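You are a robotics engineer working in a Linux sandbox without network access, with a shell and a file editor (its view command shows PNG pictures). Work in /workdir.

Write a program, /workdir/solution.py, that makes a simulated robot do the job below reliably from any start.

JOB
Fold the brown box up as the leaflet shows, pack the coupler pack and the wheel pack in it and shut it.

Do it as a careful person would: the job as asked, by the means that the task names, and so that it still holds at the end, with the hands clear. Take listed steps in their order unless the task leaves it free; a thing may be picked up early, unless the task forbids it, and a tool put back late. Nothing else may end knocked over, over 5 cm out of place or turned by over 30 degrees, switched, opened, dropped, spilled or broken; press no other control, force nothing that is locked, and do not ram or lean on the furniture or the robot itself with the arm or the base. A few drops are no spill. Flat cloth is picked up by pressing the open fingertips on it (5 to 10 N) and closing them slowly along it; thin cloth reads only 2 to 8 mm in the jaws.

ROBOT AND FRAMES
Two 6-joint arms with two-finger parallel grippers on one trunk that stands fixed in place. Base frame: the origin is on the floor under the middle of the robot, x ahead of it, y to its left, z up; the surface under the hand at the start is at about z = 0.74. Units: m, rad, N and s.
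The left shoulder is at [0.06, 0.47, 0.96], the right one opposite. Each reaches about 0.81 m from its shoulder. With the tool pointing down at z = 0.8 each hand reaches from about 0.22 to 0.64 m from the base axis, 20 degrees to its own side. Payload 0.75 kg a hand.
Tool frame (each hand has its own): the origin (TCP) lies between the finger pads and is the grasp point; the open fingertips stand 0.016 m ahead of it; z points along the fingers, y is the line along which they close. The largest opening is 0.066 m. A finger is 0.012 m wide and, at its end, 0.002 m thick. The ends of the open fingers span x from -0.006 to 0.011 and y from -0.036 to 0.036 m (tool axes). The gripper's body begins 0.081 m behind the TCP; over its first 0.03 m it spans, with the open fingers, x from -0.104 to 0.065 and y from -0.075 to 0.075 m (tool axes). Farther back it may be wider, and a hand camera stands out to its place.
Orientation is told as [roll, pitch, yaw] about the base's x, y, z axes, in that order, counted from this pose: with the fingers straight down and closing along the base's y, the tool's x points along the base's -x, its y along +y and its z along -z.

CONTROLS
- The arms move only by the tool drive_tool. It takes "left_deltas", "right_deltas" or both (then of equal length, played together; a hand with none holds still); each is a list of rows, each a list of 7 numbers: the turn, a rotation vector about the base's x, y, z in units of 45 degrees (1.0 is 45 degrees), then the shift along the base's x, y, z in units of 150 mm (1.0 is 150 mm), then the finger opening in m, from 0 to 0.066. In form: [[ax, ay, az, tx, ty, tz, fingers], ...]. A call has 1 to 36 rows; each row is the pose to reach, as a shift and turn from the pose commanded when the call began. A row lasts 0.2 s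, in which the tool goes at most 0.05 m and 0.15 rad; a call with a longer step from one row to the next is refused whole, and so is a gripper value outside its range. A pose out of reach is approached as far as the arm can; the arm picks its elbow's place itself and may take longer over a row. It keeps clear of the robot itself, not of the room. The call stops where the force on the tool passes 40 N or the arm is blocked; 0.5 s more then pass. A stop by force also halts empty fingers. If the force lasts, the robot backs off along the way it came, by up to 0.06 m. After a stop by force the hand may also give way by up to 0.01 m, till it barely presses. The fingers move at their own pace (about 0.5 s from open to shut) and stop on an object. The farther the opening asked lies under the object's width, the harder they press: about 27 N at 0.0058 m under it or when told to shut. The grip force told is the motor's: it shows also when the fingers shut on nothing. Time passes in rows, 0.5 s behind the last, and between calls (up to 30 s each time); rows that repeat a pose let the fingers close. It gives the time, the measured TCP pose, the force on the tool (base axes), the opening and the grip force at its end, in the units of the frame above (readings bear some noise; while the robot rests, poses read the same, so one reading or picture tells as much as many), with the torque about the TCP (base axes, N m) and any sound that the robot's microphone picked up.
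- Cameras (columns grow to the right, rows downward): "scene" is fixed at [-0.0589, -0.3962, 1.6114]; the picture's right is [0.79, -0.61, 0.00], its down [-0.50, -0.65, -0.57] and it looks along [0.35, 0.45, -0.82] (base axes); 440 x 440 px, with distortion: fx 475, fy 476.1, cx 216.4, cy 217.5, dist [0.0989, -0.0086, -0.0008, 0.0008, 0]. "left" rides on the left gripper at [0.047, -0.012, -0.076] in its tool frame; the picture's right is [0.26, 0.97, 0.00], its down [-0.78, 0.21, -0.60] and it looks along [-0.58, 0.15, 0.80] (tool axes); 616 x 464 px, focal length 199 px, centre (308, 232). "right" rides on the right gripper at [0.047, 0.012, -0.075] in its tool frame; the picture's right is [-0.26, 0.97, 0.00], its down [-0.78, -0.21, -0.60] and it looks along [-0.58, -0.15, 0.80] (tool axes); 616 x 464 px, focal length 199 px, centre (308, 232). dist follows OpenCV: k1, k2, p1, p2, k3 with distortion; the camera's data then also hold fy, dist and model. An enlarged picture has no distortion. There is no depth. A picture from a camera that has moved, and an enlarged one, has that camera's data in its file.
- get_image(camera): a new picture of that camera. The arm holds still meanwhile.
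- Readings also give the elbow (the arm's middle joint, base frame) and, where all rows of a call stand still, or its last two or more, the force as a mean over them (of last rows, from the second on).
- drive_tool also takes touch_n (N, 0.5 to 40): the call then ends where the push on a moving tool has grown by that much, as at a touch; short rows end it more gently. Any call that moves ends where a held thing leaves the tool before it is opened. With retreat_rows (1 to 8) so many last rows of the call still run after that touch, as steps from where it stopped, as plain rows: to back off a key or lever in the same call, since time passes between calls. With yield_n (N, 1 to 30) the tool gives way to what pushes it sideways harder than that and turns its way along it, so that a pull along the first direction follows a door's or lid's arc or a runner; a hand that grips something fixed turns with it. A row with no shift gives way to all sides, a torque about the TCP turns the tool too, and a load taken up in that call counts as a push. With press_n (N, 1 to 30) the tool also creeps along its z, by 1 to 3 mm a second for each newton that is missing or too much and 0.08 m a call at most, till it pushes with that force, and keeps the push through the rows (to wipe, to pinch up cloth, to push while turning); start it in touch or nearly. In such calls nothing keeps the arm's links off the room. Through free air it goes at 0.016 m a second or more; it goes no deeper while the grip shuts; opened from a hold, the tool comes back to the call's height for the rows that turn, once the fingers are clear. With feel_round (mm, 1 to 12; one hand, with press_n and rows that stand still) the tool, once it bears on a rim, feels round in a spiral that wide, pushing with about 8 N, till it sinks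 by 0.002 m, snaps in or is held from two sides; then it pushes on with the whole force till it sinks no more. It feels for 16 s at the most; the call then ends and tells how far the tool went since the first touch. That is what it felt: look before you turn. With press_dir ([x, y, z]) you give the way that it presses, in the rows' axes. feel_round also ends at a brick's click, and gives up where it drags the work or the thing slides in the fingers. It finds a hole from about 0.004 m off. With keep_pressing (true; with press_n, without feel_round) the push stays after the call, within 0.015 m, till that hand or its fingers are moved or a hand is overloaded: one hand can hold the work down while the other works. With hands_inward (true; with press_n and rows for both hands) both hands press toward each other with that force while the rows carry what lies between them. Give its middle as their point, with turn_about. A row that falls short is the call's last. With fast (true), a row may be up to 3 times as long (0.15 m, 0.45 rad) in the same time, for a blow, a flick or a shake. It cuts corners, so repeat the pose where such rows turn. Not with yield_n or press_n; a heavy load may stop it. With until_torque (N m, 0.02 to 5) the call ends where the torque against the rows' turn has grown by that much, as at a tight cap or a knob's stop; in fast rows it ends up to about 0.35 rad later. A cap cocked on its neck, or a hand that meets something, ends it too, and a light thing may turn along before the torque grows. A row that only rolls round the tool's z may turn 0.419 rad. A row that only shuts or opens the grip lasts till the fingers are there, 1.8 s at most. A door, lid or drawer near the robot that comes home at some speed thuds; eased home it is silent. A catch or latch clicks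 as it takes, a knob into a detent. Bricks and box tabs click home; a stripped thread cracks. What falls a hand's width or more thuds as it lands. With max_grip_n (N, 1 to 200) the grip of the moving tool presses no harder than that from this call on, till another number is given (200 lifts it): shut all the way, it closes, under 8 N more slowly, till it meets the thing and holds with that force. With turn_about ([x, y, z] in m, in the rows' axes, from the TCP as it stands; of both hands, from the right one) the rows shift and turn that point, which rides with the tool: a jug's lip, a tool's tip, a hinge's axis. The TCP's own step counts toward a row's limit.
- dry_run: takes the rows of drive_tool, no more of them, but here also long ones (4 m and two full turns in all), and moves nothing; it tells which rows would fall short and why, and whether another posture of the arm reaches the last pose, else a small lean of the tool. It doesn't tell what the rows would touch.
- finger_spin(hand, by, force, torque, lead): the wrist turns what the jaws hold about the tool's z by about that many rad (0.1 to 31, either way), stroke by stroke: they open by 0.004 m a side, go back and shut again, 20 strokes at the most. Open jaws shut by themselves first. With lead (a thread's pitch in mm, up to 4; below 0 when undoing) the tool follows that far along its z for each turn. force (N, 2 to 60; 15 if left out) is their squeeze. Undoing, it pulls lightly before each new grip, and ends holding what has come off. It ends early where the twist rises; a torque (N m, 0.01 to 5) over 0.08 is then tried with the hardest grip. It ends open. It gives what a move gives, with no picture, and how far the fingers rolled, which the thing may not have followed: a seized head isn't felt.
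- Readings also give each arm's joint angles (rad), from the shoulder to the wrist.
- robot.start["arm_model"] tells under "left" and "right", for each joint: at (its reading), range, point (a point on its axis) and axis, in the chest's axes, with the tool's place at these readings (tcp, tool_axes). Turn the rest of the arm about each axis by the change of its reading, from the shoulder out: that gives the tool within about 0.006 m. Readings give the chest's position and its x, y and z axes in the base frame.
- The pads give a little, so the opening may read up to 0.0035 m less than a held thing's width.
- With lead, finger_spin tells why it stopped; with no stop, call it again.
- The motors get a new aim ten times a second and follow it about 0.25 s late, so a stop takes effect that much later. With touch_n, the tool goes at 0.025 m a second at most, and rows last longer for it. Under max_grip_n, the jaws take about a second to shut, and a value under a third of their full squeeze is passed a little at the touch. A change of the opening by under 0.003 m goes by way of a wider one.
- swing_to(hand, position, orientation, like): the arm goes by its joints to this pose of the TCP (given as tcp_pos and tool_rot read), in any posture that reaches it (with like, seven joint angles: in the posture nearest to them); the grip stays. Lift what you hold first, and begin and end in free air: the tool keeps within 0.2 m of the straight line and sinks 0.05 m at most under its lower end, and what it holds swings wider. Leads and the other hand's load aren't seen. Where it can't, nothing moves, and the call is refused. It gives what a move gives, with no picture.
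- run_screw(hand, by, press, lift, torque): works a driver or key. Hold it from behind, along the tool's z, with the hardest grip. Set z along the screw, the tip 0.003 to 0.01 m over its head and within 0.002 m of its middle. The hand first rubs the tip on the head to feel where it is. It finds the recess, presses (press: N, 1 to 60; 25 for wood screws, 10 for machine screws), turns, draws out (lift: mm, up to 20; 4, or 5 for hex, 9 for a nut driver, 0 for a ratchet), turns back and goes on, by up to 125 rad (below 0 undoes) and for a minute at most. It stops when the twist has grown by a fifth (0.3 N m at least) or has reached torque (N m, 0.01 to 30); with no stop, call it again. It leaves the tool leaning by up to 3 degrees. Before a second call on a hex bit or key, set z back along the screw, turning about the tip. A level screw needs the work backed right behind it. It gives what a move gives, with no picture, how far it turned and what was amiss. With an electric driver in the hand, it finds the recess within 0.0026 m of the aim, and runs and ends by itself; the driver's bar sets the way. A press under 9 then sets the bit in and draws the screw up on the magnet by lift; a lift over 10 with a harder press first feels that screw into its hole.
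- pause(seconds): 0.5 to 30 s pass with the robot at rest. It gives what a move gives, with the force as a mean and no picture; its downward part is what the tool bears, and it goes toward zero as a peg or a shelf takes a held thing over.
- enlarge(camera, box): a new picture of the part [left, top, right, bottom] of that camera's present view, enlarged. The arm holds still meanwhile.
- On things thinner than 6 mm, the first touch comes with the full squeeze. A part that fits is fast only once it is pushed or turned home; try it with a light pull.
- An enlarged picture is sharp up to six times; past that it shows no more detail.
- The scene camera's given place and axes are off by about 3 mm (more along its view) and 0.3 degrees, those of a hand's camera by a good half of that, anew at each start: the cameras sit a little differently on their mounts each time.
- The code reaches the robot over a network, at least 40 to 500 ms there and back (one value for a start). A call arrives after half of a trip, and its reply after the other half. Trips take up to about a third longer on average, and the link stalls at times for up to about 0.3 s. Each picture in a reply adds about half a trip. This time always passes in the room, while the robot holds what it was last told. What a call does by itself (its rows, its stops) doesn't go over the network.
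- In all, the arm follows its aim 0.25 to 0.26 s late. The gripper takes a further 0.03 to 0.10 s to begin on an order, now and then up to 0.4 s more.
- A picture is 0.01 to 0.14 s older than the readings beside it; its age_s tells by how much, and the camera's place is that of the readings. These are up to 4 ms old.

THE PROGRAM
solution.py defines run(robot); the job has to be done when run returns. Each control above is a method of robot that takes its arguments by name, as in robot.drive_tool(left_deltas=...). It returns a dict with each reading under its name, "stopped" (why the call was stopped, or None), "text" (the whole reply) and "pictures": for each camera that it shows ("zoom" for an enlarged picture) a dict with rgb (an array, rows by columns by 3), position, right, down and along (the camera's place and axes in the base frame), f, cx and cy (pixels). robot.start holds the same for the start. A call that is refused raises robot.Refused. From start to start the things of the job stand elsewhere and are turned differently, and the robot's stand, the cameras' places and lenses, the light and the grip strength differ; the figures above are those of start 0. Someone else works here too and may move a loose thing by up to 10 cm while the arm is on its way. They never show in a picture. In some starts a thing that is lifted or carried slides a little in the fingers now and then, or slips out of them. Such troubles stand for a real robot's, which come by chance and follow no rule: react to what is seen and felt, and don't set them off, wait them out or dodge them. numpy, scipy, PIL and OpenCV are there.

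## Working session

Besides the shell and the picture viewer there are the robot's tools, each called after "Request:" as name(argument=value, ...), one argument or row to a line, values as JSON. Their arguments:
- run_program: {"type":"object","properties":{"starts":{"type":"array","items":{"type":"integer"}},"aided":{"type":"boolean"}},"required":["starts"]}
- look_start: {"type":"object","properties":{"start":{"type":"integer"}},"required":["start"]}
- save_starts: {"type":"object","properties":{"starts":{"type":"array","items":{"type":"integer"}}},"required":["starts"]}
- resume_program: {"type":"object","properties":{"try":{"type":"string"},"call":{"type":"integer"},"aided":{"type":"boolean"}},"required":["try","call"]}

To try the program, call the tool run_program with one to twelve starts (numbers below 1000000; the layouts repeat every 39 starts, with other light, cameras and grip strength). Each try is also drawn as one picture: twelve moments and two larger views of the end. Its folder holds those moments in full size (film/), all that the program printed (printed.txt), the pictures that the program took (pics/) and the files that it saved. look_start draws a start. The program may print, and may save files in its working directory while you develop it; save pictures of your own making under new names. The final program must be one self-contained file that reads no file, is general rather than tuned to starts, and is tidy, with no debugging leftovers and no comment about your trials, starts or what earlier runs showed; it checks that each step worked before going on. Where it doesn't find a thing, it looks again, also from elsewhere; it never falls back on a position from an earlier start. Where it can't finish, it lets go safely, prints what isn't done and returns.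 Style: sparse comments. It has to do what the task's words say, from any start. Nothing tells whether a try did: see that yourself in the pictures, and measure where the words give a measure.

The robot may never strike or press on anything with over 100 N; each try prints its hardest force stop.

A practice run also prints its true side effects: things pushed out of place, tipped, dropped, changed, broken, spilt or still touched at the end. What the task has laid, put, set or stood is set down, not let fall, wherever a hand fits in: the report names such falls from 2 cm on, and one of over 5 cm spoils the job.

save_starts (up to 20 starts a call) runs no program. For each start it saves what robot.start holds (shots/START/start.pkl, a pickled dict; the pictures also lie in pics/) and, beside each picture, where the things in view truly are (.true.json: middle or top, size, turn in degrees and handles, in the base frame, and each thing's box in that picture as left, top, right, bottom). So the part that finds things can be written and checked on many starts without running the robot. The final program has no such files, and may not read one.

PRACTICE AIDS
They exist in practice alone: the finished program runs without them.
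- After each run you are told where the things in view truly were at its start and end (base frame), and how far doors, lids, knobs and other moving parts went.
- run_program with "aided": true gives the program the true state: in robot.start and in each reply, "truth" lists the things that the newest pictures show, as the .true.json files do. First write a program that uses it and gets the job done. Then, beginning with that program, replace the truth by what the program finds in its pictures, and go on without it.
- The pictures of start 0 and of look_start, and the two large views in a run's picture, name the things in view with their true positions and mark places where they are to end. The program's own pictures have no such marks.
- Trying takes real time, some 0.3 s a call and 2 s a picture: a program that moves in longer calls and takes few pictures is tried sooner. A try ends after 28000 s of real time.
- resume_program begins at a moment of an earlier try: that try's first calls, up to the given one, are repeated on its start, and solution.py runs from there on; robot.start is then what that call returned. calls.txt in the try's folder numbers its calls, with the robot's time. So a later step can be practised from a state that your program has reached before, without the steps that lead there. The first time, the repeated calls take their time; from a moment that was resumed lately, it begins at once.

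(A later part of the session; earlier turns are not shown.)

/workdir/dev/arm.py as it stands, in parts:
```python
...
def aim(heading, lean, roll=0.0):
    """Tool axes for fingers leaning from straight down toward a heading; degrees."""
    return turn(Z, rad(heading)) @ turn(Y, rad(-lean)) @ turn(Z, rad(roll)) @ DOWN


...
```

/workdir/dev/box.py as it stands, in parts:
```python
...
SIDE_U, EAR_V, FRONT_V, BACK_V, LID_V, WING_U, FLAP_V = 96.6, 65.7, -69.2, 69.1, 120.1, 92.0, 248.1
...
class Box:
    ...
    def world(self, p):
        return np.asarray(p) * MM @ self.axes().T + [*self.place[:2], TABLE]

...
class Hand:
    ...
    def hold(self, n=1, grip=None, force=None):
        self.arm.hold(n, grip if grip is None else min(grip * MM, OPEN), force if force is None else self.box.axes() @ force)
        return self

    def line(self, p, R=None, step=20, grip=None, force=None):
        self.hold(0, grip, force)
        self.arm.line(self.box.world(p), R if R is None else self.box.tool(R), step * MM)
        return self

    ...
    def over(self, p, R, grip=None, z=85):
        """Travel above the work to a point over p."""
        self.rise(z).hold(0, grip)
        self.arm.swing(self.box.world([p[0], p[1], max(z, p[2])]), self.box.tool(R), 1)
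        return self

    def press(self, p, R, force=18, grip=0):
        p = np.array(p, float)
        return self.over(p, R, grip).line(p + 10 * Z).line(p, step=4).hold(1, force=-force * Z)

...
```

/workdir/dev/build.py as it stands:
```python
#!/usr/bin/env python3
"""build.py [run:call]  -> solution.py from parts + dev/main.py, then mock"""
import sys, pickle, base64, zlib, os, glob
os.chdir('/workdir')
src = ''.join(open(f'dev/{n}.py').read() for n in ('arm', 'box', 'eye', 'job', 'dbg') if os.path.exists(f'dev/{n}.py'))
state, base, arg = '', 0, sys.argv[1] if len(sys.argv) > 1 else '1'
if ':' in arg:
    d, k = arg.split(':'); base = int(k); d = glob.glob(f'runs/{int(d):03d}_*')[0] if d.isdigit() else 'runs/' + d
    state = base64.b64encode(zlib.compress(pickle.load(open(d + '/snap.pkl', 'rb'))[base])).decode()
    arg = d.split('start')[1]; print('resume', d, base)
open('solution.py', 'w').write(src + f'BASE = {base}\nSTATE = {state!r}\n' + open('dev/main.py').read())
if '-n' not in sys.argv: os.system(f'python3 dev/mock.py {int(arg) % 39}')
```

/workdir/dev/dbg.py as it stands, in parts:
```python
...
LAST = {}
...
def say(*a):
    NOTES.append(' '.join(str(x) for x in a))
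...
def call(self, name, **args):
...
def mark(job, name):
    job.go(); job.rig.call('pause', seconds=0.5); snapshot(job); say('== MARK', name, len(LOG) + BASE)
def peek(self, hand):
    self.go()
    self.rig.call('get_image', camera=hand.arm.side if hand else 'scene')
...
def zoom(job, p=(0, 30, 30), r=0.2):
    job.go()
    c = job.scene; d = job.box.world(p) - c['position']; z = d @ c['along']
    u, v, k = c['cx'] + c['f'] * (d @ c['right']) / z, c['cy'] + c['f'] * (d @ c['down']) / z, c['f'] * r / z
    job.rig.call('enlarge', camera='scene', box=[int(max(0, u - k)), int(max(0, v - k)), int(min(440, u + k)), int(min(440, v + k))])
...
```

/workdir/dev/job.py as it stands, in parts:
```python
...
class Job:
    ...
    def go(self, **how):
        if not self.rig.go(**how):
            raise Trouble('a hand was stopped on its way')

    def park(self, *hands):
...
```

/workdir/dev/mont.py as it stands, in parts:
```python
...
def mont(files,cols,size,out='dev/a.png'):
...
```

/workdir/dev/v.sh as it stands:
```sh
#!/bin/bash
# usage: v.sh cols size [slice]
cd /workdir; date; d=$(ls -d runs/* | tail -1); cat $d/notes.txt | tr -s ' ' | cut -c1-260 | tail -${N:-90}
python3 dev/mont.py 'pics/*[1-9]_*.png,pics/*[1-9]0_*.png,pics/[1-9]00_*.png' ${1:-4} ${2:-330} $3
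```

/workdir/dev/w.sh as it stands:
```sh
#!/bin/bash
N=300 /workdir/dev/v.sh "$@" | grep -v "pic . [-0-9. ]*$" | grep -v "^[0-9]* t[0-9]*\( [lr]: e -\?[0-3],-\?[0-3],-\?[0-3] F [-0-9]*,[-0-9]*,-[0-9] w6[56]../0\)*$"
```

Request:
resume_program(
  try="036_start1",
  call=117,
  aided=true,
)

```text
start 1: the program ran to its end; ended at 339 s after 16 calls; force stops 0; side effects: none; picture: runs/037_start1/film.png
truly, at the start (base frame, m): brown box middle [0.357, -0.009, 0.741], turned -8.0 degrees; coupler pack middle [0.313, 0.369, 0.748], turned 94.0 degrees; brown box inside top [0.357, -0.008, 0.743], turned -8.0 degrees; wheel pack middle [0.481, -0.398, 0.748], turned 45.0 degrees; brown box inner wall middle [0.337, -0.16, 0.741], turned to -0.0 degrees (shut 90.0, open 0.0); brown box right front ear middle [0.465, -0.12, 0.741], turned to -0.0 degrees (shut 90.0, open 0.0); brown box wall top middle [0.34, -0.132, 0.741], turned to -0.0 degrees (shut 90.0, open 0.0); brown box front wall middle [0.344, -0.103, 0.741], turned to -0.0 degrees (shut 90.0, open 0.0); brown box back wall middle [0.37, 0.084, 0.741], turned to -0.0 degrees (shut 90.0, open 0.0); brown box lid middle [0.382, 0.173, 0.741], turned to -0.0 degrees (shut 90.0, open 0.0); brown box right side middle [0.478, -0.026, 0.741], turned to 0.0 degrees (shut 90.0, open 0.0); brown box left back ear middle [0.249, 0.1, 0.741], turned to 0.0 degrees (shut 90.0, open 0.0); brown box left lid wing middle [0.272, 0.191, 0.741], turned to 0.0 degrees (shut 90.0, open 0.0); brown box left front ear middle [0.223, -0.087, 0.741], turned to -0.0 degrees (shut 90.0, open 0.0); brown box lid flap middle [0.393, 0.257, 0.741], turned to 0.0 degrees (shut 90.0, open 0.0); brown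 box left side middle [0.236, 0.007, 0.741], turned to 0.0 degrees (shut 90.0, open 0.0)
truly, at the end (base frame, m): brown box middle [0.368, -0.005, 0.742], turned -6.0 degrees; coupler pack middle [0.313, 0.369, 0.748], turned 94.0 degrees; brown box inside top [0.369, -0.003, 0.743], turned -6.0 degrees; wheel pack middle [0.481, -0.398, 0.748], turned 45.0 degrees; brown box wall top middle [0.362, -0.071, 0.794], turned to 69.8 degrees (shut 90.0, open 0.0); brown box right back ear middle [0.443, 0.054, 0.767], turned to 88.9 degrees (shut 90.0, open 0.0); brown box left back ear middle [0.307, 0.068, 0.767], turned to 88.5 degrees (shut 90.0, open 0.0); brown box back wall middle [0.378, 0.089, 0.742], turned to -0.3 degrees (shut 90.0, open 0.0); brown box inner wall middle [0.362, -0.067, 0.77], turned to 108.6 degrees (shut 90.0, open 0.0); brown box right side middle [0.464, -0.015, 0.767], turned to 89.9 degrees (shut 90.0, open 0.0); brown box front wall middle [0.361, -0.074, 0.767], turned to 89.8 degrees (shut 90.0, open 0.0); brown box left side middle [0.272, 0.005, 0.767], turned to 89.9 degrees (shut 90.0, open 0.0); brown box right front ear middle [0.429, -0.077, 0.767], turned to 89.6 degrees (shut 90.0, open 0.0); brown box left front ear middle [0.295, -0.064, 0.767], turned to 89.6 degrees (shut 90.0, open 0.0); brown box lid middle [0.387, 0.178, 0.741], turned to 0.2 degrees (shut 90.0, open 0.0); brown box right lid wing middle [0.498, 0.17, 0.742], turned to 0.3 degrees (shut 90.0, open 0.0)
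truly, parts that move: brown box inner wall turns from 90 (shut) to 0 (open) degrees: -0 at the start, -0 to 110.2 on the way, 108.6 at the end; brown box right front ear turns from 90 (shut) to 0 (open) degrees: -0 at the start, -0 to 92.7 on the way, 89.6 at the end; brown box wall top turns from 90 (shut) to 0 (open) degrees: -0 at the start, -0 to 97.4 on the way, 69.8 at the end; brown box front wall turns from 90 (shut) to 0 (open) degrees: -0 at the start, -0 to 90.6 on the way, 89.8 at the end; brown box back wall turns from 90 (shut) to 0 (open) degrees: -0 at the start, -0.5 to 0.4 on the way, -0.3 at the end; brown box lid turns from 90 (shut) to 0 (open) degrees: -0 at the start, -0.3 to 0.2 on the way, 0.2 at the end; brown box right side turns from 90 (shut) to 0 (open) degrees: 0 at the start, 0 to 90 on the way, 89.9 at the end; brown box left back ear turns from 90 (shut) to 0 (open) degrees: 0 at the start, 0 to 88.8 on the way, 88.5 at the end
```

```bash
cd /workdir && dev/w.sh 1 500 -1:
```

```text
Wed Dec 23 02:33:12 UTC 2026
118 t323 r: e 0,0,1 F 1,1,2 w26.0/0
119 t325 r: e -1,1,1 F 2,2,8 w8.2/30
 120 pic r 370 -3 -5.7 inner=110
 A [90.0, 69.9, 110.2]
121 t326 r: e -1,0,-1 F 1,2,3 w26.2/0
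 122 pic r 370 -3 -5.8 inner=109
 A [89.8, 69.6, 108.8]
== MARK deep 123
124 t332 r: e -1,-2,-0 F 6,5,26 w49.6/0
 A [89.7, 70.1, 108.3]
126 t334 r: e 1,2,2 F 0,1,-5 w50.2/0
 A [89.8, 69.8, 108.6]
== MARK front 131
132 t338 l: e 0,-1,2 F -6,6,4 w65.8/0
1
```

View /workdir/dev/a.png

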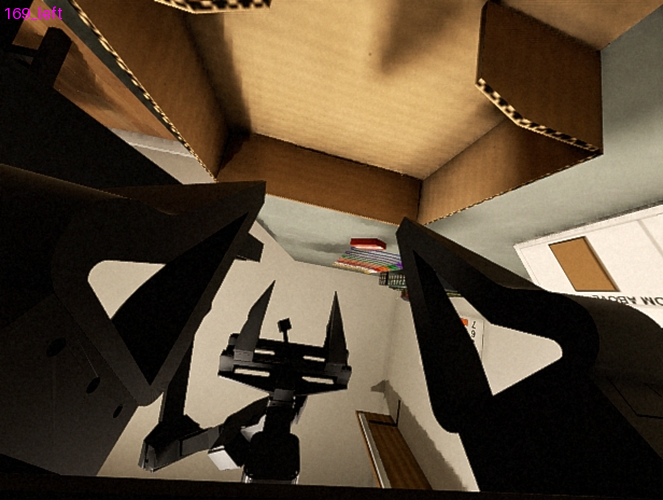

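```bash
cd /workdir && cat dev/x0.py | head -31; cat > dev/main.py <<'E'
Job.look = true_look
def main(job):
    h = job.rear
    for p, lean in (((45, -55, 66), 58), ((50, -25, 25), 25)):
        h.over(p, aim(-90, lean), 66).line(p); job.go()
        c = job.rig.call('get_image', camera='left')['pictures']['left']
        d = job.box.world((53, -61, 4)) - c['position']; z = d @ c['along']
        u, v, k = c['cx'] + c['f'] * (d @ c['right']) / z, c['cy'] + c['f'] * (d @ c['down']) / z, c['f'] * 0.035 / z
        job.rig.call('enlarge', camera='left', box=[int(u - k), int(v - k * .7), int(u + k), int(v + k * .7)])
E
dev/build.py 37:131
```

```text
def setup(robot):
    g = Rig(robot); L, R = g.arms
    L.offset = np.array([-0.0086, -0.0135, 0.0005, 0.0183, 0.0012, 0.0028]); L.base = np.array([0.0041, -0.0033, -0.002]); L.flex[2] = 0.0045
    R.offset = np.array([-0.0085, -0.0049, -0.013, 0.0221, 0.0285, 0.0211]); R.base = np.array([0.0074, 0.0027, -0.002]); R.flex[2] = 0.007
    truth_line(robot.start)
    return g, L, R
def run(robot):
    g, L, R = setup(robot)
    try:
        main(g, L, R)
    except Exception:
        say(traceback.format_exc()[-900:])
    dump()
def B(u, v, z):
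    c, yaw = true_frame()
    return c + turn(Z, rad(yaw)) @ np.array([u, v, z]) * MM
def A(h, lean, roll=0):
    return aim(h + true_frame()[1], lean, roll)
def lower(R, w=OPEN):
    return R[:, 1] * np.sign(R[2, 1]) * w / 2
def zoom(g, p, r=0.13):
    c = g.robot.start['pictures']['scene']; d = p - c['position']; z = d @ c['along']
    u, v, k = c['cx'] + c['f'] * (d @ c['right']) / z, c['cy'] + c['f'] * (d @ c['down']) / z, c['f'] * r / z
    g.call('enlarge', camera='scene', box=[int(max(0, u - k)), int(max(0, v - k)), int(min(440, u + k)), int(min(440, v + k))])
CAM = {'left': ([0.047, -0.012, -0.076], [[0.26, 0.97, 0], [-0.78, 0.21, -0.6], [-0.58, 0.15, 0.8]]), 'right': ([0.047, 0.012, -0.075], [[-0.26, 0.97, 0], [-0.78, -0.21, -0.6], [-0.58, -0.15, 0.8]])}
def peek(g, arm, p, r=0.04):
    t, R = arm.pose(); c, M = CAM[arm.side]
    d = np.array(M) @ (R.T @ (p - t) + TIP - c)
    u, v, k = 308 + 199.2 * d[0] / d[2], 232 + 199.2 * d[1] / d[2], 199.2 * r / d[2]
    g.call('enlarge', camera=arm.side, box=[int(max(0, u - k)), int(max(0, v - k * .75)), int(min(616, u + k)), int(min(464, v + k * .75))])
:638 hands -12@6/10
mock ok, 5 s
resume runs/037_start1 131
```

Request:
resume_program(
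  try="037_start1",
  call=131,
  aided=true,
)

```text
start 1: the program ran to its end; ended at 343 s after 6 calls; force stops 0; side effects: spares box right side is still touched; picture: runs/038_start1/film.png
truly, at the start (base frame, m): brown box middle [0.357, -0.009, 0.741], turned -8.0 degrees; coupler pack middle [0.313, 0.369, 0.748], turned 94.0 degrees; brown box inside top [0.357, -0.008, 0.743], turned -8.0 degrees; wheel pack middle [0.481, -0.398, 0.748], turned 45.0 degrees; brown box inner wall middle [0.337, -0.16, 0.741], turned to -0.0 degrees (shut 90.0, open 0.0); brown box right front ear middle [0.465, -0.12, 0.741], turned to -0.0 degrees (shut 90.0, open 0.0); brown box wall top middle [0.34, -0.132, 0.741], turned to -0.0 degrees (shut 90.0, open 0.0); brown box front wall middle [0.344, -0.103, 0.741], turned to -0.0 degrees (shut 90.0, open 0.0); brown box back wall middle [0.37, 0.084, 0.741], turned to -0.0 degrees (shut 90.0, open 0.0); brown box lid middle [0.382, 0.173, 0.741], turned to -0.0 degrees (shut 90.0, open 0.0); brown box right side middle [0.478, -0.026, 0.741], turned to 0.0 degrees (shut 90.0, open 0.0); brown box left back ear middle [0.249, 0.1, 0.741], turned to 0.0 degrees (shut 90.0, open 0.0); brown box left lid wing middle [0.272, 0.191, 0.741], turned to 0.0 degrees (shut 90.0, open 0.0); brown box left front ear middle [0.223, -0.087, 0.741], turned to -0.0 degrees (shut 90.0, open 0.0); brown box lid flap middle [0.393, 0.257, 0.741], turned to 0.0 degrees (shut 90.0, open 0.0); brown box left side middle [0.236, 0.007, 0.741], turned to 0.0 degrees (shut 90.0, open 0.0)
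truly, at the end (base frame, m): brown box middle [0.37, -0.006, 0.741], turned -5.0 degrees; coupler pack middle [0.313, 0.369, 0.748], turned 94.0 degrees; brown box inside top [0.371, -0.004, 0.743], turned -5.0 degrees; wheel pack middle [0.481, -0.398, 0.748], turned 45.0 degrees; brown box right front ear middle [0.431, -0.078, 0.767], turned to 89.6 degrees (shut 90.0, open 0.0); brown box right side middle [0.467, -0.015, 0.767], turned to 89.6 degrees (shut 90.0, open 0.0); brown box inner wall middle [0.365, -0.068, 0.77], turned to 108.7 degrees (shut 90.0, open 0.0); brown box wall top middle [0.364, -0.072, 0.794], turned to 69.7 degrees (shut 90.0, open 0.0); brown box front wall middle [0.364, -0.075, 0.767], turned to 89.8 degrees (shut 90.0, open 0.0); brown box right back ear middle [0.444, 0.054, 0.767], turned to 88.9 degrees (shut 90.0, open 0.0); brown box back wall middle [0.379, 0.088, 0.741], turned to -0.0 degrees (shut 90.0, open 0.0); brown box left side middle [0.274, 0.003, 0.767], turned to 89.9 degrees (shut 90.0, open 0.0); brown box left back ear middle [0.309, 0.067, 0.767], turned to 88.5 degrees (shut 90.0, open 0.0); brown box lid middle [0.387, 0.178, 0.741], turned to 0.0 degrees (shut 90.0, open 0.0); brown box right lid wing middle [0.498, 0.17, 0.742], turned to 0.3 degrees (shut 90.0, open 0.0); brown box left lid wing middle [0.277, 0.191, 0.742], turned to 0.3 degrees (shut 90.0, open 0.0)
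truly, parts that move: brown box inner wall turns from 90 (shut) to 0 (open) degrees: -0 at the start, -0 to 110.2 on the way, 108.7 at the end; brown box right front ear turns from 90 (shut) to 0 (open) degrees: -0 at the start, -0 to 89.6 on the way, 89.6 at the end; brown box wall top turns from 90 (shut) to 0 (open) degrees: -0 at the start, -0 to 70.1 on the way, 69.7 at the end; brown box front wall turns from 90 (shut) to 0 (open) degrees: -0 at the start, -0 to 90 on the way, 89.8 at the end; brown box back wall turns from 90 (shut) to 0 (open) degrees: -0 at the start, -0.5 to 0.1 on the way, -0 at the end; brown box lid turns from 90 (shut) to 0 (open) degrees: -0 at the start, -0.1 to 0.2 on the way, 0 at the end; brown box right side turns from 90 (shut) to 0 (open) degrees: 0 at the start, 0 to 89.9 on the way, 89.6 at the end; brown box left back ear turns from 90 (shut) to 0 (open) degrees: 0 at the start, 0 to 88.7 on the way, 88.5 at the end
```

```bash
cd /workdir && python3 - <<'E'
import glob, numpy as np, sys
sys.path.insert(0,'dev'); import mont
from PIL import Image
f=sorted(glob.glob('runs/038*/pics/*zoom.png'))
mont.mont([(255*(np.array(Image.open(x).convert('RGB'))/255)**0.5).astype('uint8') for x in f],2,440)
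E
```

```text
(no output)
```

View /workdir/dev/a.png

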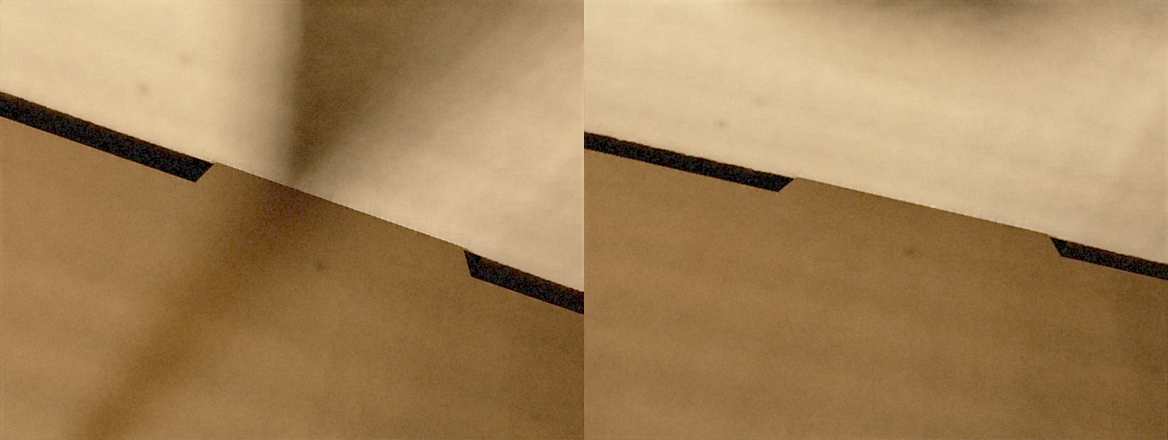

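```bash
cd /workdir && cat > dev/main.py <<'E'
Job.look = true_look
def main(job):
    h = job.fore; R = aim(90, 0, -90); p = np.array([45, FRONT_V + 3.3, 0])
    def show():
        job.peek(h); a = [LAST['box'].angle[k] for k in ('front', 'top', 'inner')] if 'box' in LAST else [0, 0]; say('  A', a); return a[1] > 85
    h.over(p, R, 26)
    for g in (5.5, 2.3):
        h.line(p + 22 * Z); job.go()
        h.hold(3, grip=g); show()
        h.line(p + 12 * Z, step=2, force=-14 * Z)
        ok = show()
        h.hold(2, grip=26, force=(0, 0, 0)); show()
        if ok: break
    if not ok:
        h.line(p + 12 * Z); job.go(); h.hold(3, grip=5.5); show()
        job.rear.press((-65, FRONT_V + 3, 60), aim(-90, 35, 180), force=22); show()
        job.park(job.rear); h.hold(2, grip=26); show()
    job.park(); job.look()
    mark(job, 'front')
E
dev/build.py 37:131
```

```text
show:638 hands -19@14/20
park:382 hands -19@1/17
mock ok, 38 s
resume runs/037_start1 131
```

Request:
resume_program(
  try="037_start1",
  call=131,
  aided=true,
)

```text
start 1: the program ran to its end; ended at 377 s after 26 calls; force stops 0; side effects: none; picture: runs/039_start1/film.png
truly, at the start (base frame, m): brown box middle [0.357, -0.009, 0.741], turned -8.0 degrees; coupler pack middle [0.313, 0.369, 0.748], turned 94.0 degrees; brown box inside top [0.357, -0.008, 0.743], turned -8.0 degrees; wheel pack middle [0.481, -0.398, 0.748], turned 45.0 degrees; brown box inner wall middle [0.337, -0.16, 0.741], turned to -0.0 degrees (shut 90.0, open 0.0); brown box right front ear middle [0.465, -0.12, 0.741], turned to -0.0 degrees (shut 90.0, open 0.0); brown box wall top middle [0.34, -0.132, 0.741], turned to -0.0 degrees (shut 90.0, open 0.0); brown box front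 wall middle [0.344, -0.103, 0.741], turned to -0.0 degrees (shut 90.0, open 0.0); brown box back wall middle [0.37, 0.084, 0.741], turned to -0.0 degrees (shut 90.0, open 0.0); brown box lid middle [0.382, 0.173, 0.741], turned to -0.0 degrees (shut 90.0, open 0.0); brown box right side middle [0.478, -0.026, 0.741], turned to 0.0 degrees (shut 90.0, open 0.0); brown box left back ear middle [0.249, 0.1, 0.741], turned to 0.0 degrees (shut 90.0, open 0.0); brown box left lid wing middle [0.272, 0.191, 0.741], turned to 0.0 degrees (shut 90.0, open 0.0); brown box left front ear middle [0.223, -0.087, 0.741], turned to -0.0 degrees (shut 90.0, open 0.0); brown box lid flap middle [0.393, 0.257, 0.741], turned to 0.0 degrees (shut 90.0, open 0.0); brown box left side middle [0.236, 0.007, 0.741], turned to 0.0 degrees (shut 90.0, open 0.0)
truly, at the end (base frame, m): brown box middle [0.369, -0.007, 0.741], turned -6.0 degrees; coupler pack middle [0.313, 0.369, 0.748], turned 94.0 degrees; brown box inside top [0.369, -0.005, 0.743], turned -6.0 degrees; wheel pack middle [0.481, -0.398, 0.748], turned 45.0 degrees; brown box wall top middle [0.362, -0.073, 0.793], turned to 80.0 degrees (shut 90.0, open 0.0); brown box front wall middle [0.361, -0.076, 0.767], turned to 89.5 degrees (shut 90.0, open 0.0); brown box inner wall middle [0.362, -0.069, 0.769], turned to 99.1 degrees (shut 90.0, open 0.0); brown box lid middle [0.388, 0.176, 0.741], turned to -0.0 degrees (shut 90.0, open 0.0); brown box left front ear middle [0.295, -0.066, 0.767], turned to 89.6 degrees (shut 90.0, open 0.0); brown box lid flap middle [0.397, 0.261, 0.742], turned to 0.2 degrees (shut 90.0, open 0.0); brown box back wall middle [0.379, 0.087, 0.742], turned to 0.0 degrees (shut 90.0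, open 0.0); brown box left lid wing middle [0.278, 0.191, 0.742], turned to 0.3 degrees (shut 90.0, open 0.0); brown box right lid wing middle [0.499, 0.168, 0.742], turned to 0.2 degrees (shut 90.0, open 0.0); brown box left back ear middle [0.308, 0.066, 0.767], turned to 88.3 degrees (shut 90.0, open 0.0); brown box left side middle [0.273, 0.003, 0.767], turned to 89.4 degrees (shut 90.0, open 0.0); brown box right back ear middle [0.444, 0.052, 0.767], turned to 88.7 degrees (shut 90.0, open 0.0)
truly, parts that move: brown box inner wall turns from 90 (shut) to 0 (open) degrees: -0 at the start, -0 to 109.9 on the way, 99.1 at the end; brown box right front ear turns from 90 (shut) to 0 (open) degrees: -0 at the start, -0 to -0 on the way, -0 at the end; brown box wall top turns from 90 (shut) to 0 (open) degrees: -0 at the start, -0 to 80.5 on the way, 80 at the end; brown box front wall turns from 90 (shut) to 0 (open) degrees: -0 at the start, -0 to 90.3 on the way, 89.5 at the end; brown box back wall turns from 90 (shut) to 0 (open) degrees: -0 at the start, -0.5 to -0 on the way, 0 at the end; brown box lid turns from 90 (shut) to 0 (open) degrees: -0 at the start, -0.1 to 0.2 on the way, -0 at the end; brown box right side turns from 90 (shut) to 0 (open) degrees: 0 at the start, 0 to 89.9 on the way, 89.4 at the end; brown box left back ear turns from 90 (shut) to 0 (open) degrees: 0 at the start, 0 to 88.5 on the way, 88.3 at the end
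```

```bash
cd /workdir && dev/w.sh 1 500 -1: | grep -v pic
```

```text
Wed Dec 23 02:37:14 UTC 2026
132 t342 r: e 0,0,2 F 1,1,3 w26.0/0
133 t343 r: e 0,0,1 F -1,-2,6 w8.3/22
 A [90.0, 70.1, 109.9]
135 t345 r: e 0,0,11 F -0,-2,27 w8.3/22
 A [89.9, 72.9, 107.3]
137 t346 r: e -4,-4,-8 F -3,-4,0 w26.4/0
 A [89.7, 73.7, 105.2]
139 t347 r: e -0,0,3 F 1,2,-4 w26.4/0
140 t349 r: e -1,0,4 F 0,-1,1 w8.7/18
 A [89.8, 75.2, 105.0]
142 t350 r: e -1,1,11 F -2,-3,26 w8.8/18 heard: click, click
 A [90.3, 80.1, 100.3]
144 t352 r: e -2,-1,-0 F -6,-6,2 w25.7/0
 A [89.5, 79.6, 99.5]
146 t353 r: e -2,-1,-0 F -4,-5,2 w25.7/0
147 t355 r: e -2,-0,-0 F -0,-1,6 w8.3/21
 A [89.6, 80.2, 100.2]
149 t362 l: e -2,3,-7 F 8,-11,22 w0.0/24
 A [90.1, 80.4, 100.1]
152 t371 r: e -1,1,-1 F 1,-0,2 w26.4/0
 A [89.5, 80.0, 99.1]
== MARK front 157
1
```

```bash
cd /workdir; ls; ls dev; wc -l dev/*.py; cat dev/arm.py
```

```text
dev
pics
runs
shots
solution.py
start0
a.png
arm.py
b.png
box.py
build.py
cal.pkl
cal.py
cal2.py
dbg.py
fing.py
geo.py
job.py
kin.py
lg.py
lib0.py
main.py
mock.py
mont.py
old
ov.py
ov0.png
ov12.png
ov24.png
ov36.png
top.py
v.sh
w.sh
x0.py
  217 dev/arm.py
  120 dev/box.py
   12 dev/build.py
   63 dev/cal.py
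   32 dev/cal2.py
  101 dev/dbg.py
   21 dev/fing.py
   30 dev/geo.py
  193 dev/job.py
   46 dev/kin.py
    7 dev/lg.py
   82 dev/lib0.py
   19 dev/main.py
   57 dev/mock.py
   17 dev/mont.py
   14 dev/ov.py
   25 dev/top.py
   31 dev/x0.py
 1087 total
import cv2
import numpy as np
from scipy.spatial.transform import Rotation

SIDES = ('left', 'right')
SIGN = {'left': 1.0, 'right': -1.0}
X, Y, Z = np.eye(3)
DOWN = np.diag([-1.0, 1.0, -1.0])
MM = 1e-3
OPEN = 0.066
rad, deg, norm = np.radians, np.degrees, np.linalg.norm

AXES = (Z, Y, Y, Z, Y, Z)
LINKS = np.array([[0, 0, 0], [0.0595, 0, 0.3], [0, 0, 0.2], [0, 0, 0.1], [0, 0, 0.1048], [0, 0, 0.095]])
UPPER, FORE, HAND, KINK = np.hypot(0.0595, 0.3), 0.3, 0.1998, np.arctan2(0.0595, 0.3)
LOW = np.array([-3.0, -1.75, 0.3, -3.0, -1.78, -3.0])
HIGH = np.array([3.0, 1.2, 2.95, 3.0, 2.15, 3.0])
TIP = np.array([0.004, 0, 0.016])
SAG = np.array([0, 3.95, 2.5, 5.0, 10.0, 0]) * 1e-3
STICK = np.array([3.0, 7.0, 4.0, 4.5, 4.5, 3.0]) * 1e-3
STICK_LOAD = np.array([0, 1.9, 1.6, 0, 3.5, 0]) * 1e-3
SOFT = np.array([6.0, 3.8, 4.4, 25.0, 25.0, 25.0]) * 1e-3


class Trouble(Exception):
    pass


def turn(axis, a):
    x, y, z = axis
    K = np.array([[0, -z, y], [z, 0, -x], [-y, x, 0]])
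    return np.eye(3) + np.sin(a) * K + (1 - np.cos(a)) * K @ K


def exp(v):
    a = norm(v)
    return turn(np.asarray(v) / a, a) if a > 1e-12 else np.eye(3)


def log(R):
    return Rotation.from_matrix(R).as_rotvec()


def wrap(a):
    return (a + np.pi) % (2 * np.pi) - np.pi


def aim(heading, lean, roll=0.0):
    """Tool axes for fingers leaning from straight down toward a heading; degrees."""
    return turn(Z, rad(heading)) @ turn(Y, rad(-lean)) @ turn(Z, rad(roll)) @ DOWN


def shoulder(side):
    return np.array([0.06, 0.47 * SIGN[side], 0.96])


def chain(side, q):
    p, R, points, axes = shoulder(side), np.eye(3), [], []
    for axis, a, link in zip(AXES, q, LINKS):
        points.append(p)
        axes.append(R @ axis)
        R = R @ turn(axis, a)
        p = p + R @ link
    return p, R, np.array(points), np.array(axes)


def gravity(side, q):
    _, R, P, A = chain(side, q)
    mass = np.array([0, 0.8, 0.32, 0.41, 0.12, 0.65])
    at = np.array([P[0], (P[1] + 2 * P[2]) / 3, (P[2] + P[3]) / 2, (P[3] + P[4]) / 2, (P[4] + P[5]) / 2, P[5] - 0.01 * R[:, 0]])
    lever = np.cumsum((mass[:, None] * at)[::-1], 0)[::-1] - np.cumsum(mass[::-1])[::-1, None] * P
    return 9.81 * (A[:, 1] * lever[:, 0] - A[:, 0] * lever[:, 1])


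def postures(side, p, R):
    w = p - HAND * R[:, 2] - shoulder(side)
    c = (w @ w - UPPER ** 2 - FORE ** 2) / (2 * UPPER * FORE)
    if abs(c) > 1:
        return []
    bend = np.arccos(c)
    waist = np.arctan2(w[1], w[0])
    lift = np.arctan2(np.hypot(w[0], w[1]), w[2]) - np.arctan2(FORE * np.sin(bend), UPPER + FORE * c)
    M = (turn(Z, waist) @ turn(Y, lift + bend)).T @ R
    a, b, c = np.arctan2(M[1, 2], M[0, 2]), np.arccos(np.clip(M[2, 2], -1, 1)), np.arctan2(M[2, 1], -M[2, 0])
    both = [np.array([waist, lift - KINK, bend + KINK, *w]) for w in ((a, b, c), (wrap(a + np.pi), -b, wrap(c + np.pi)))]
    return [q for q in both if np.all(q > LOW) and np.all(q < HIGH)]


class Arm:
    """One arm: its calibration, what it was last told, and the rows queued for it."""

    def __init__(self, side, reply):
        self.side = side
        self.offset, self.base = np.zeros(6), np.zeros(3)
        self.flex = np.array([0, 0, 0.004, 0, 0, 0])
        self.read(reply)
        self.sent = chain(side, self.q - SAG * gravity(side, self.q))[:2]
        self.goal, self.way = self.q, np.zeros(6)
        self.grip, self.force = float(np.clip(self.width, 0, OPEN)), np.zeros(3)
        self.rows = []

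    def read(self, reply):
        m = -SIGN[self.side]
        self.q = np.delete(reply[self.side + '_joint angles'], 2) * [m, 1, 1, m, 1, m]
        self.width = reply[self.side + '_width']
        self.felt = np.array(reply[self.side + '_wrist_force'])

    def pose(self, q=None):
        """True place of the point between the fingertips, and the tool's axes."""
        q = self.q if q is None else q
        p, R = chain(self.side, q + self.offset + self.flex * gravity(self.side, q))[:2]
        return p + self.base + R @ TIP, R

    def trim(self, share=0.5):
        """After a free move: what is left over shows how far the command is from where it was thought."""
        (p, R), (p0, R0) = chain(self.side, self.q)[:2], chain(self.side, self.goal)[:2]
        self.sent = self.sent[0] + share * (p - p0), exp(share * log(R @ R0.T)) @ self.sent[1]

    def options(self, p, R):
        return [q - self.offset - self.flex * gravity(self.side, q) for q in postures(self.side, p - R @ TIP - self.base, R)]

    def solve(self, p, R, bend=0):
        found = [q for q in self.options(p, R) if q[4] * bend >= 0]
        if not found:
            raise Trouble(f'the {self.side} hand cannot reach {np.round(p, 3)}')
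        return min(found, key=lambda q: norm(q - self.goal))

    def add(self, q):
        self.rows.append((q, self.grip, self.force))
        self.goal = q

    def hold(self, n=1, grip=None, force=None):
        self.grip = self.grip if grip is None else grip
        self.force = self.force if force is None else np.array(force, float)
        for _ in range(n):
            self.add(self.goal)
        return self

    def line(self, p, R=None, step=0.02, grip=None, force=None):
        self.hold(0, grip, force)
        p0, R0 = self.pose(self.goal)
        spin = np.zeros(3) if R is None else log(R @ R0.T)
        n = int(max(norm(p - p0) / step, norm(spin) / 0.12)) + 1
        for t in np.arange(1, n + 1) / n:
            self.add(self.solve(p0 + (p - p0) * t, exp(spin * t) @ R0))
        return self

    def shift(self, by, **how):
        return self.line(self.pose(self.goal)[0] + by, **how)

    def swing(self, p, R, bend=0, grip=None):
        self.hold(0, grip, (0, 0, 0))
        q0, q1 = self.goal, self.solve(np.array(p, float), R, bend)
        n = int(np.max(abs(q1 - q0) / [0.07, 0.07, 0.09, 0.2, 0.12, 0.25])) + 1
        for t in np.arange(1, n + 1) / n:
            self.add(q0 + (q1 - q0) * t)
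        return self

    def orders(self, last):
        """Poses to command for the queued rows, led by the joints' sag and friction."""
        out = []
        for q, grip, force in self.rows:
            self.way = np.clip(self.way + (q - last) / 0.002, -1, 1)
            last = q
            g = gravity(self.side, q)
            p, R, P, A = chain(self.side, q)
            push = SOFT * (np.cross(A, p + R @ TIP - P) @ force)
            out.append((*chain(self.side, q - SAG * g + self.way * (STICK + STICK_LOAD * abs(g)) + push)[:2], grip))
        self.rows = []
        return out


class Rig:
    def __init__(self, robot):
        self.robot = robot
        self.arms = self.left, self.right = [Arm(s, robot.start) for s in SIDES]
        self.heard = ''

    def call(self, name, **args):
        reply = getattr(self.robot, name)(**args)
        if 'left_tcp_pos' in reply:
            for arm in self.arms:
                arm.read(reply)
        return reply

    def sync(self):
        n = max(len(arm.rows) for arm in self.arms)
        for arm in self.arms:
            arm.hold(n - len(arm.rows))

    def go(self, **how):
        """Play the queued rows of both arms; False if the robot stopped them."""
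        busy = [arm for arm in self.arms if arm.rows]
        if len(busy) == 2:
            self.sync()
        last, rows = [arm.sent for arm in busy], []
        for row in zip(*[arm.orders(getattr(arm, 'was', arm.q)) for arm in busy]):
            moves = [(p - p0, log(R @ R0.T)) for (p, R, _), (p0, R0) in zip(row, last)]
            n = int(max(max(norm(d) / 0.049, norm(w) / 0.148) for d, w in moves)) + 1
            for t in np.arange(1, n + 1) / n:
                rows.append([(p0 + d * t, exp(w * t) @ R0, r[2]) for (d, w), (p0, R0), r in zip(moves, last, row)])
            last = [r[:2] for r in row]
        self.heard = ''
        for k in range(0, len(rows), 36):
            args = dict(how)
            for arm, part in zip(busy, zip(*rows[k:k + 36])):
                p0, R0 = arm.sent
                args[arm.side + '_deltas'] = [np.r_[log(R @ R0.T) / rad(45), (p - p0) / 0.15, grip].tolist() for p, R, grip in part]
                arm.sent, arm.was = part[-1][:2], arm.goal
            reply = self.call('drive_tool', **args)
            self.heard += reply['text']
            if reply['stopped'] or 'out of reach' in reply['text']:
                for arm in busy:
                    arm.sent = chain(arm.side, arm.q)[:2]
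                    arm.goal = arm.was = arm.q
                return False
        return True
```

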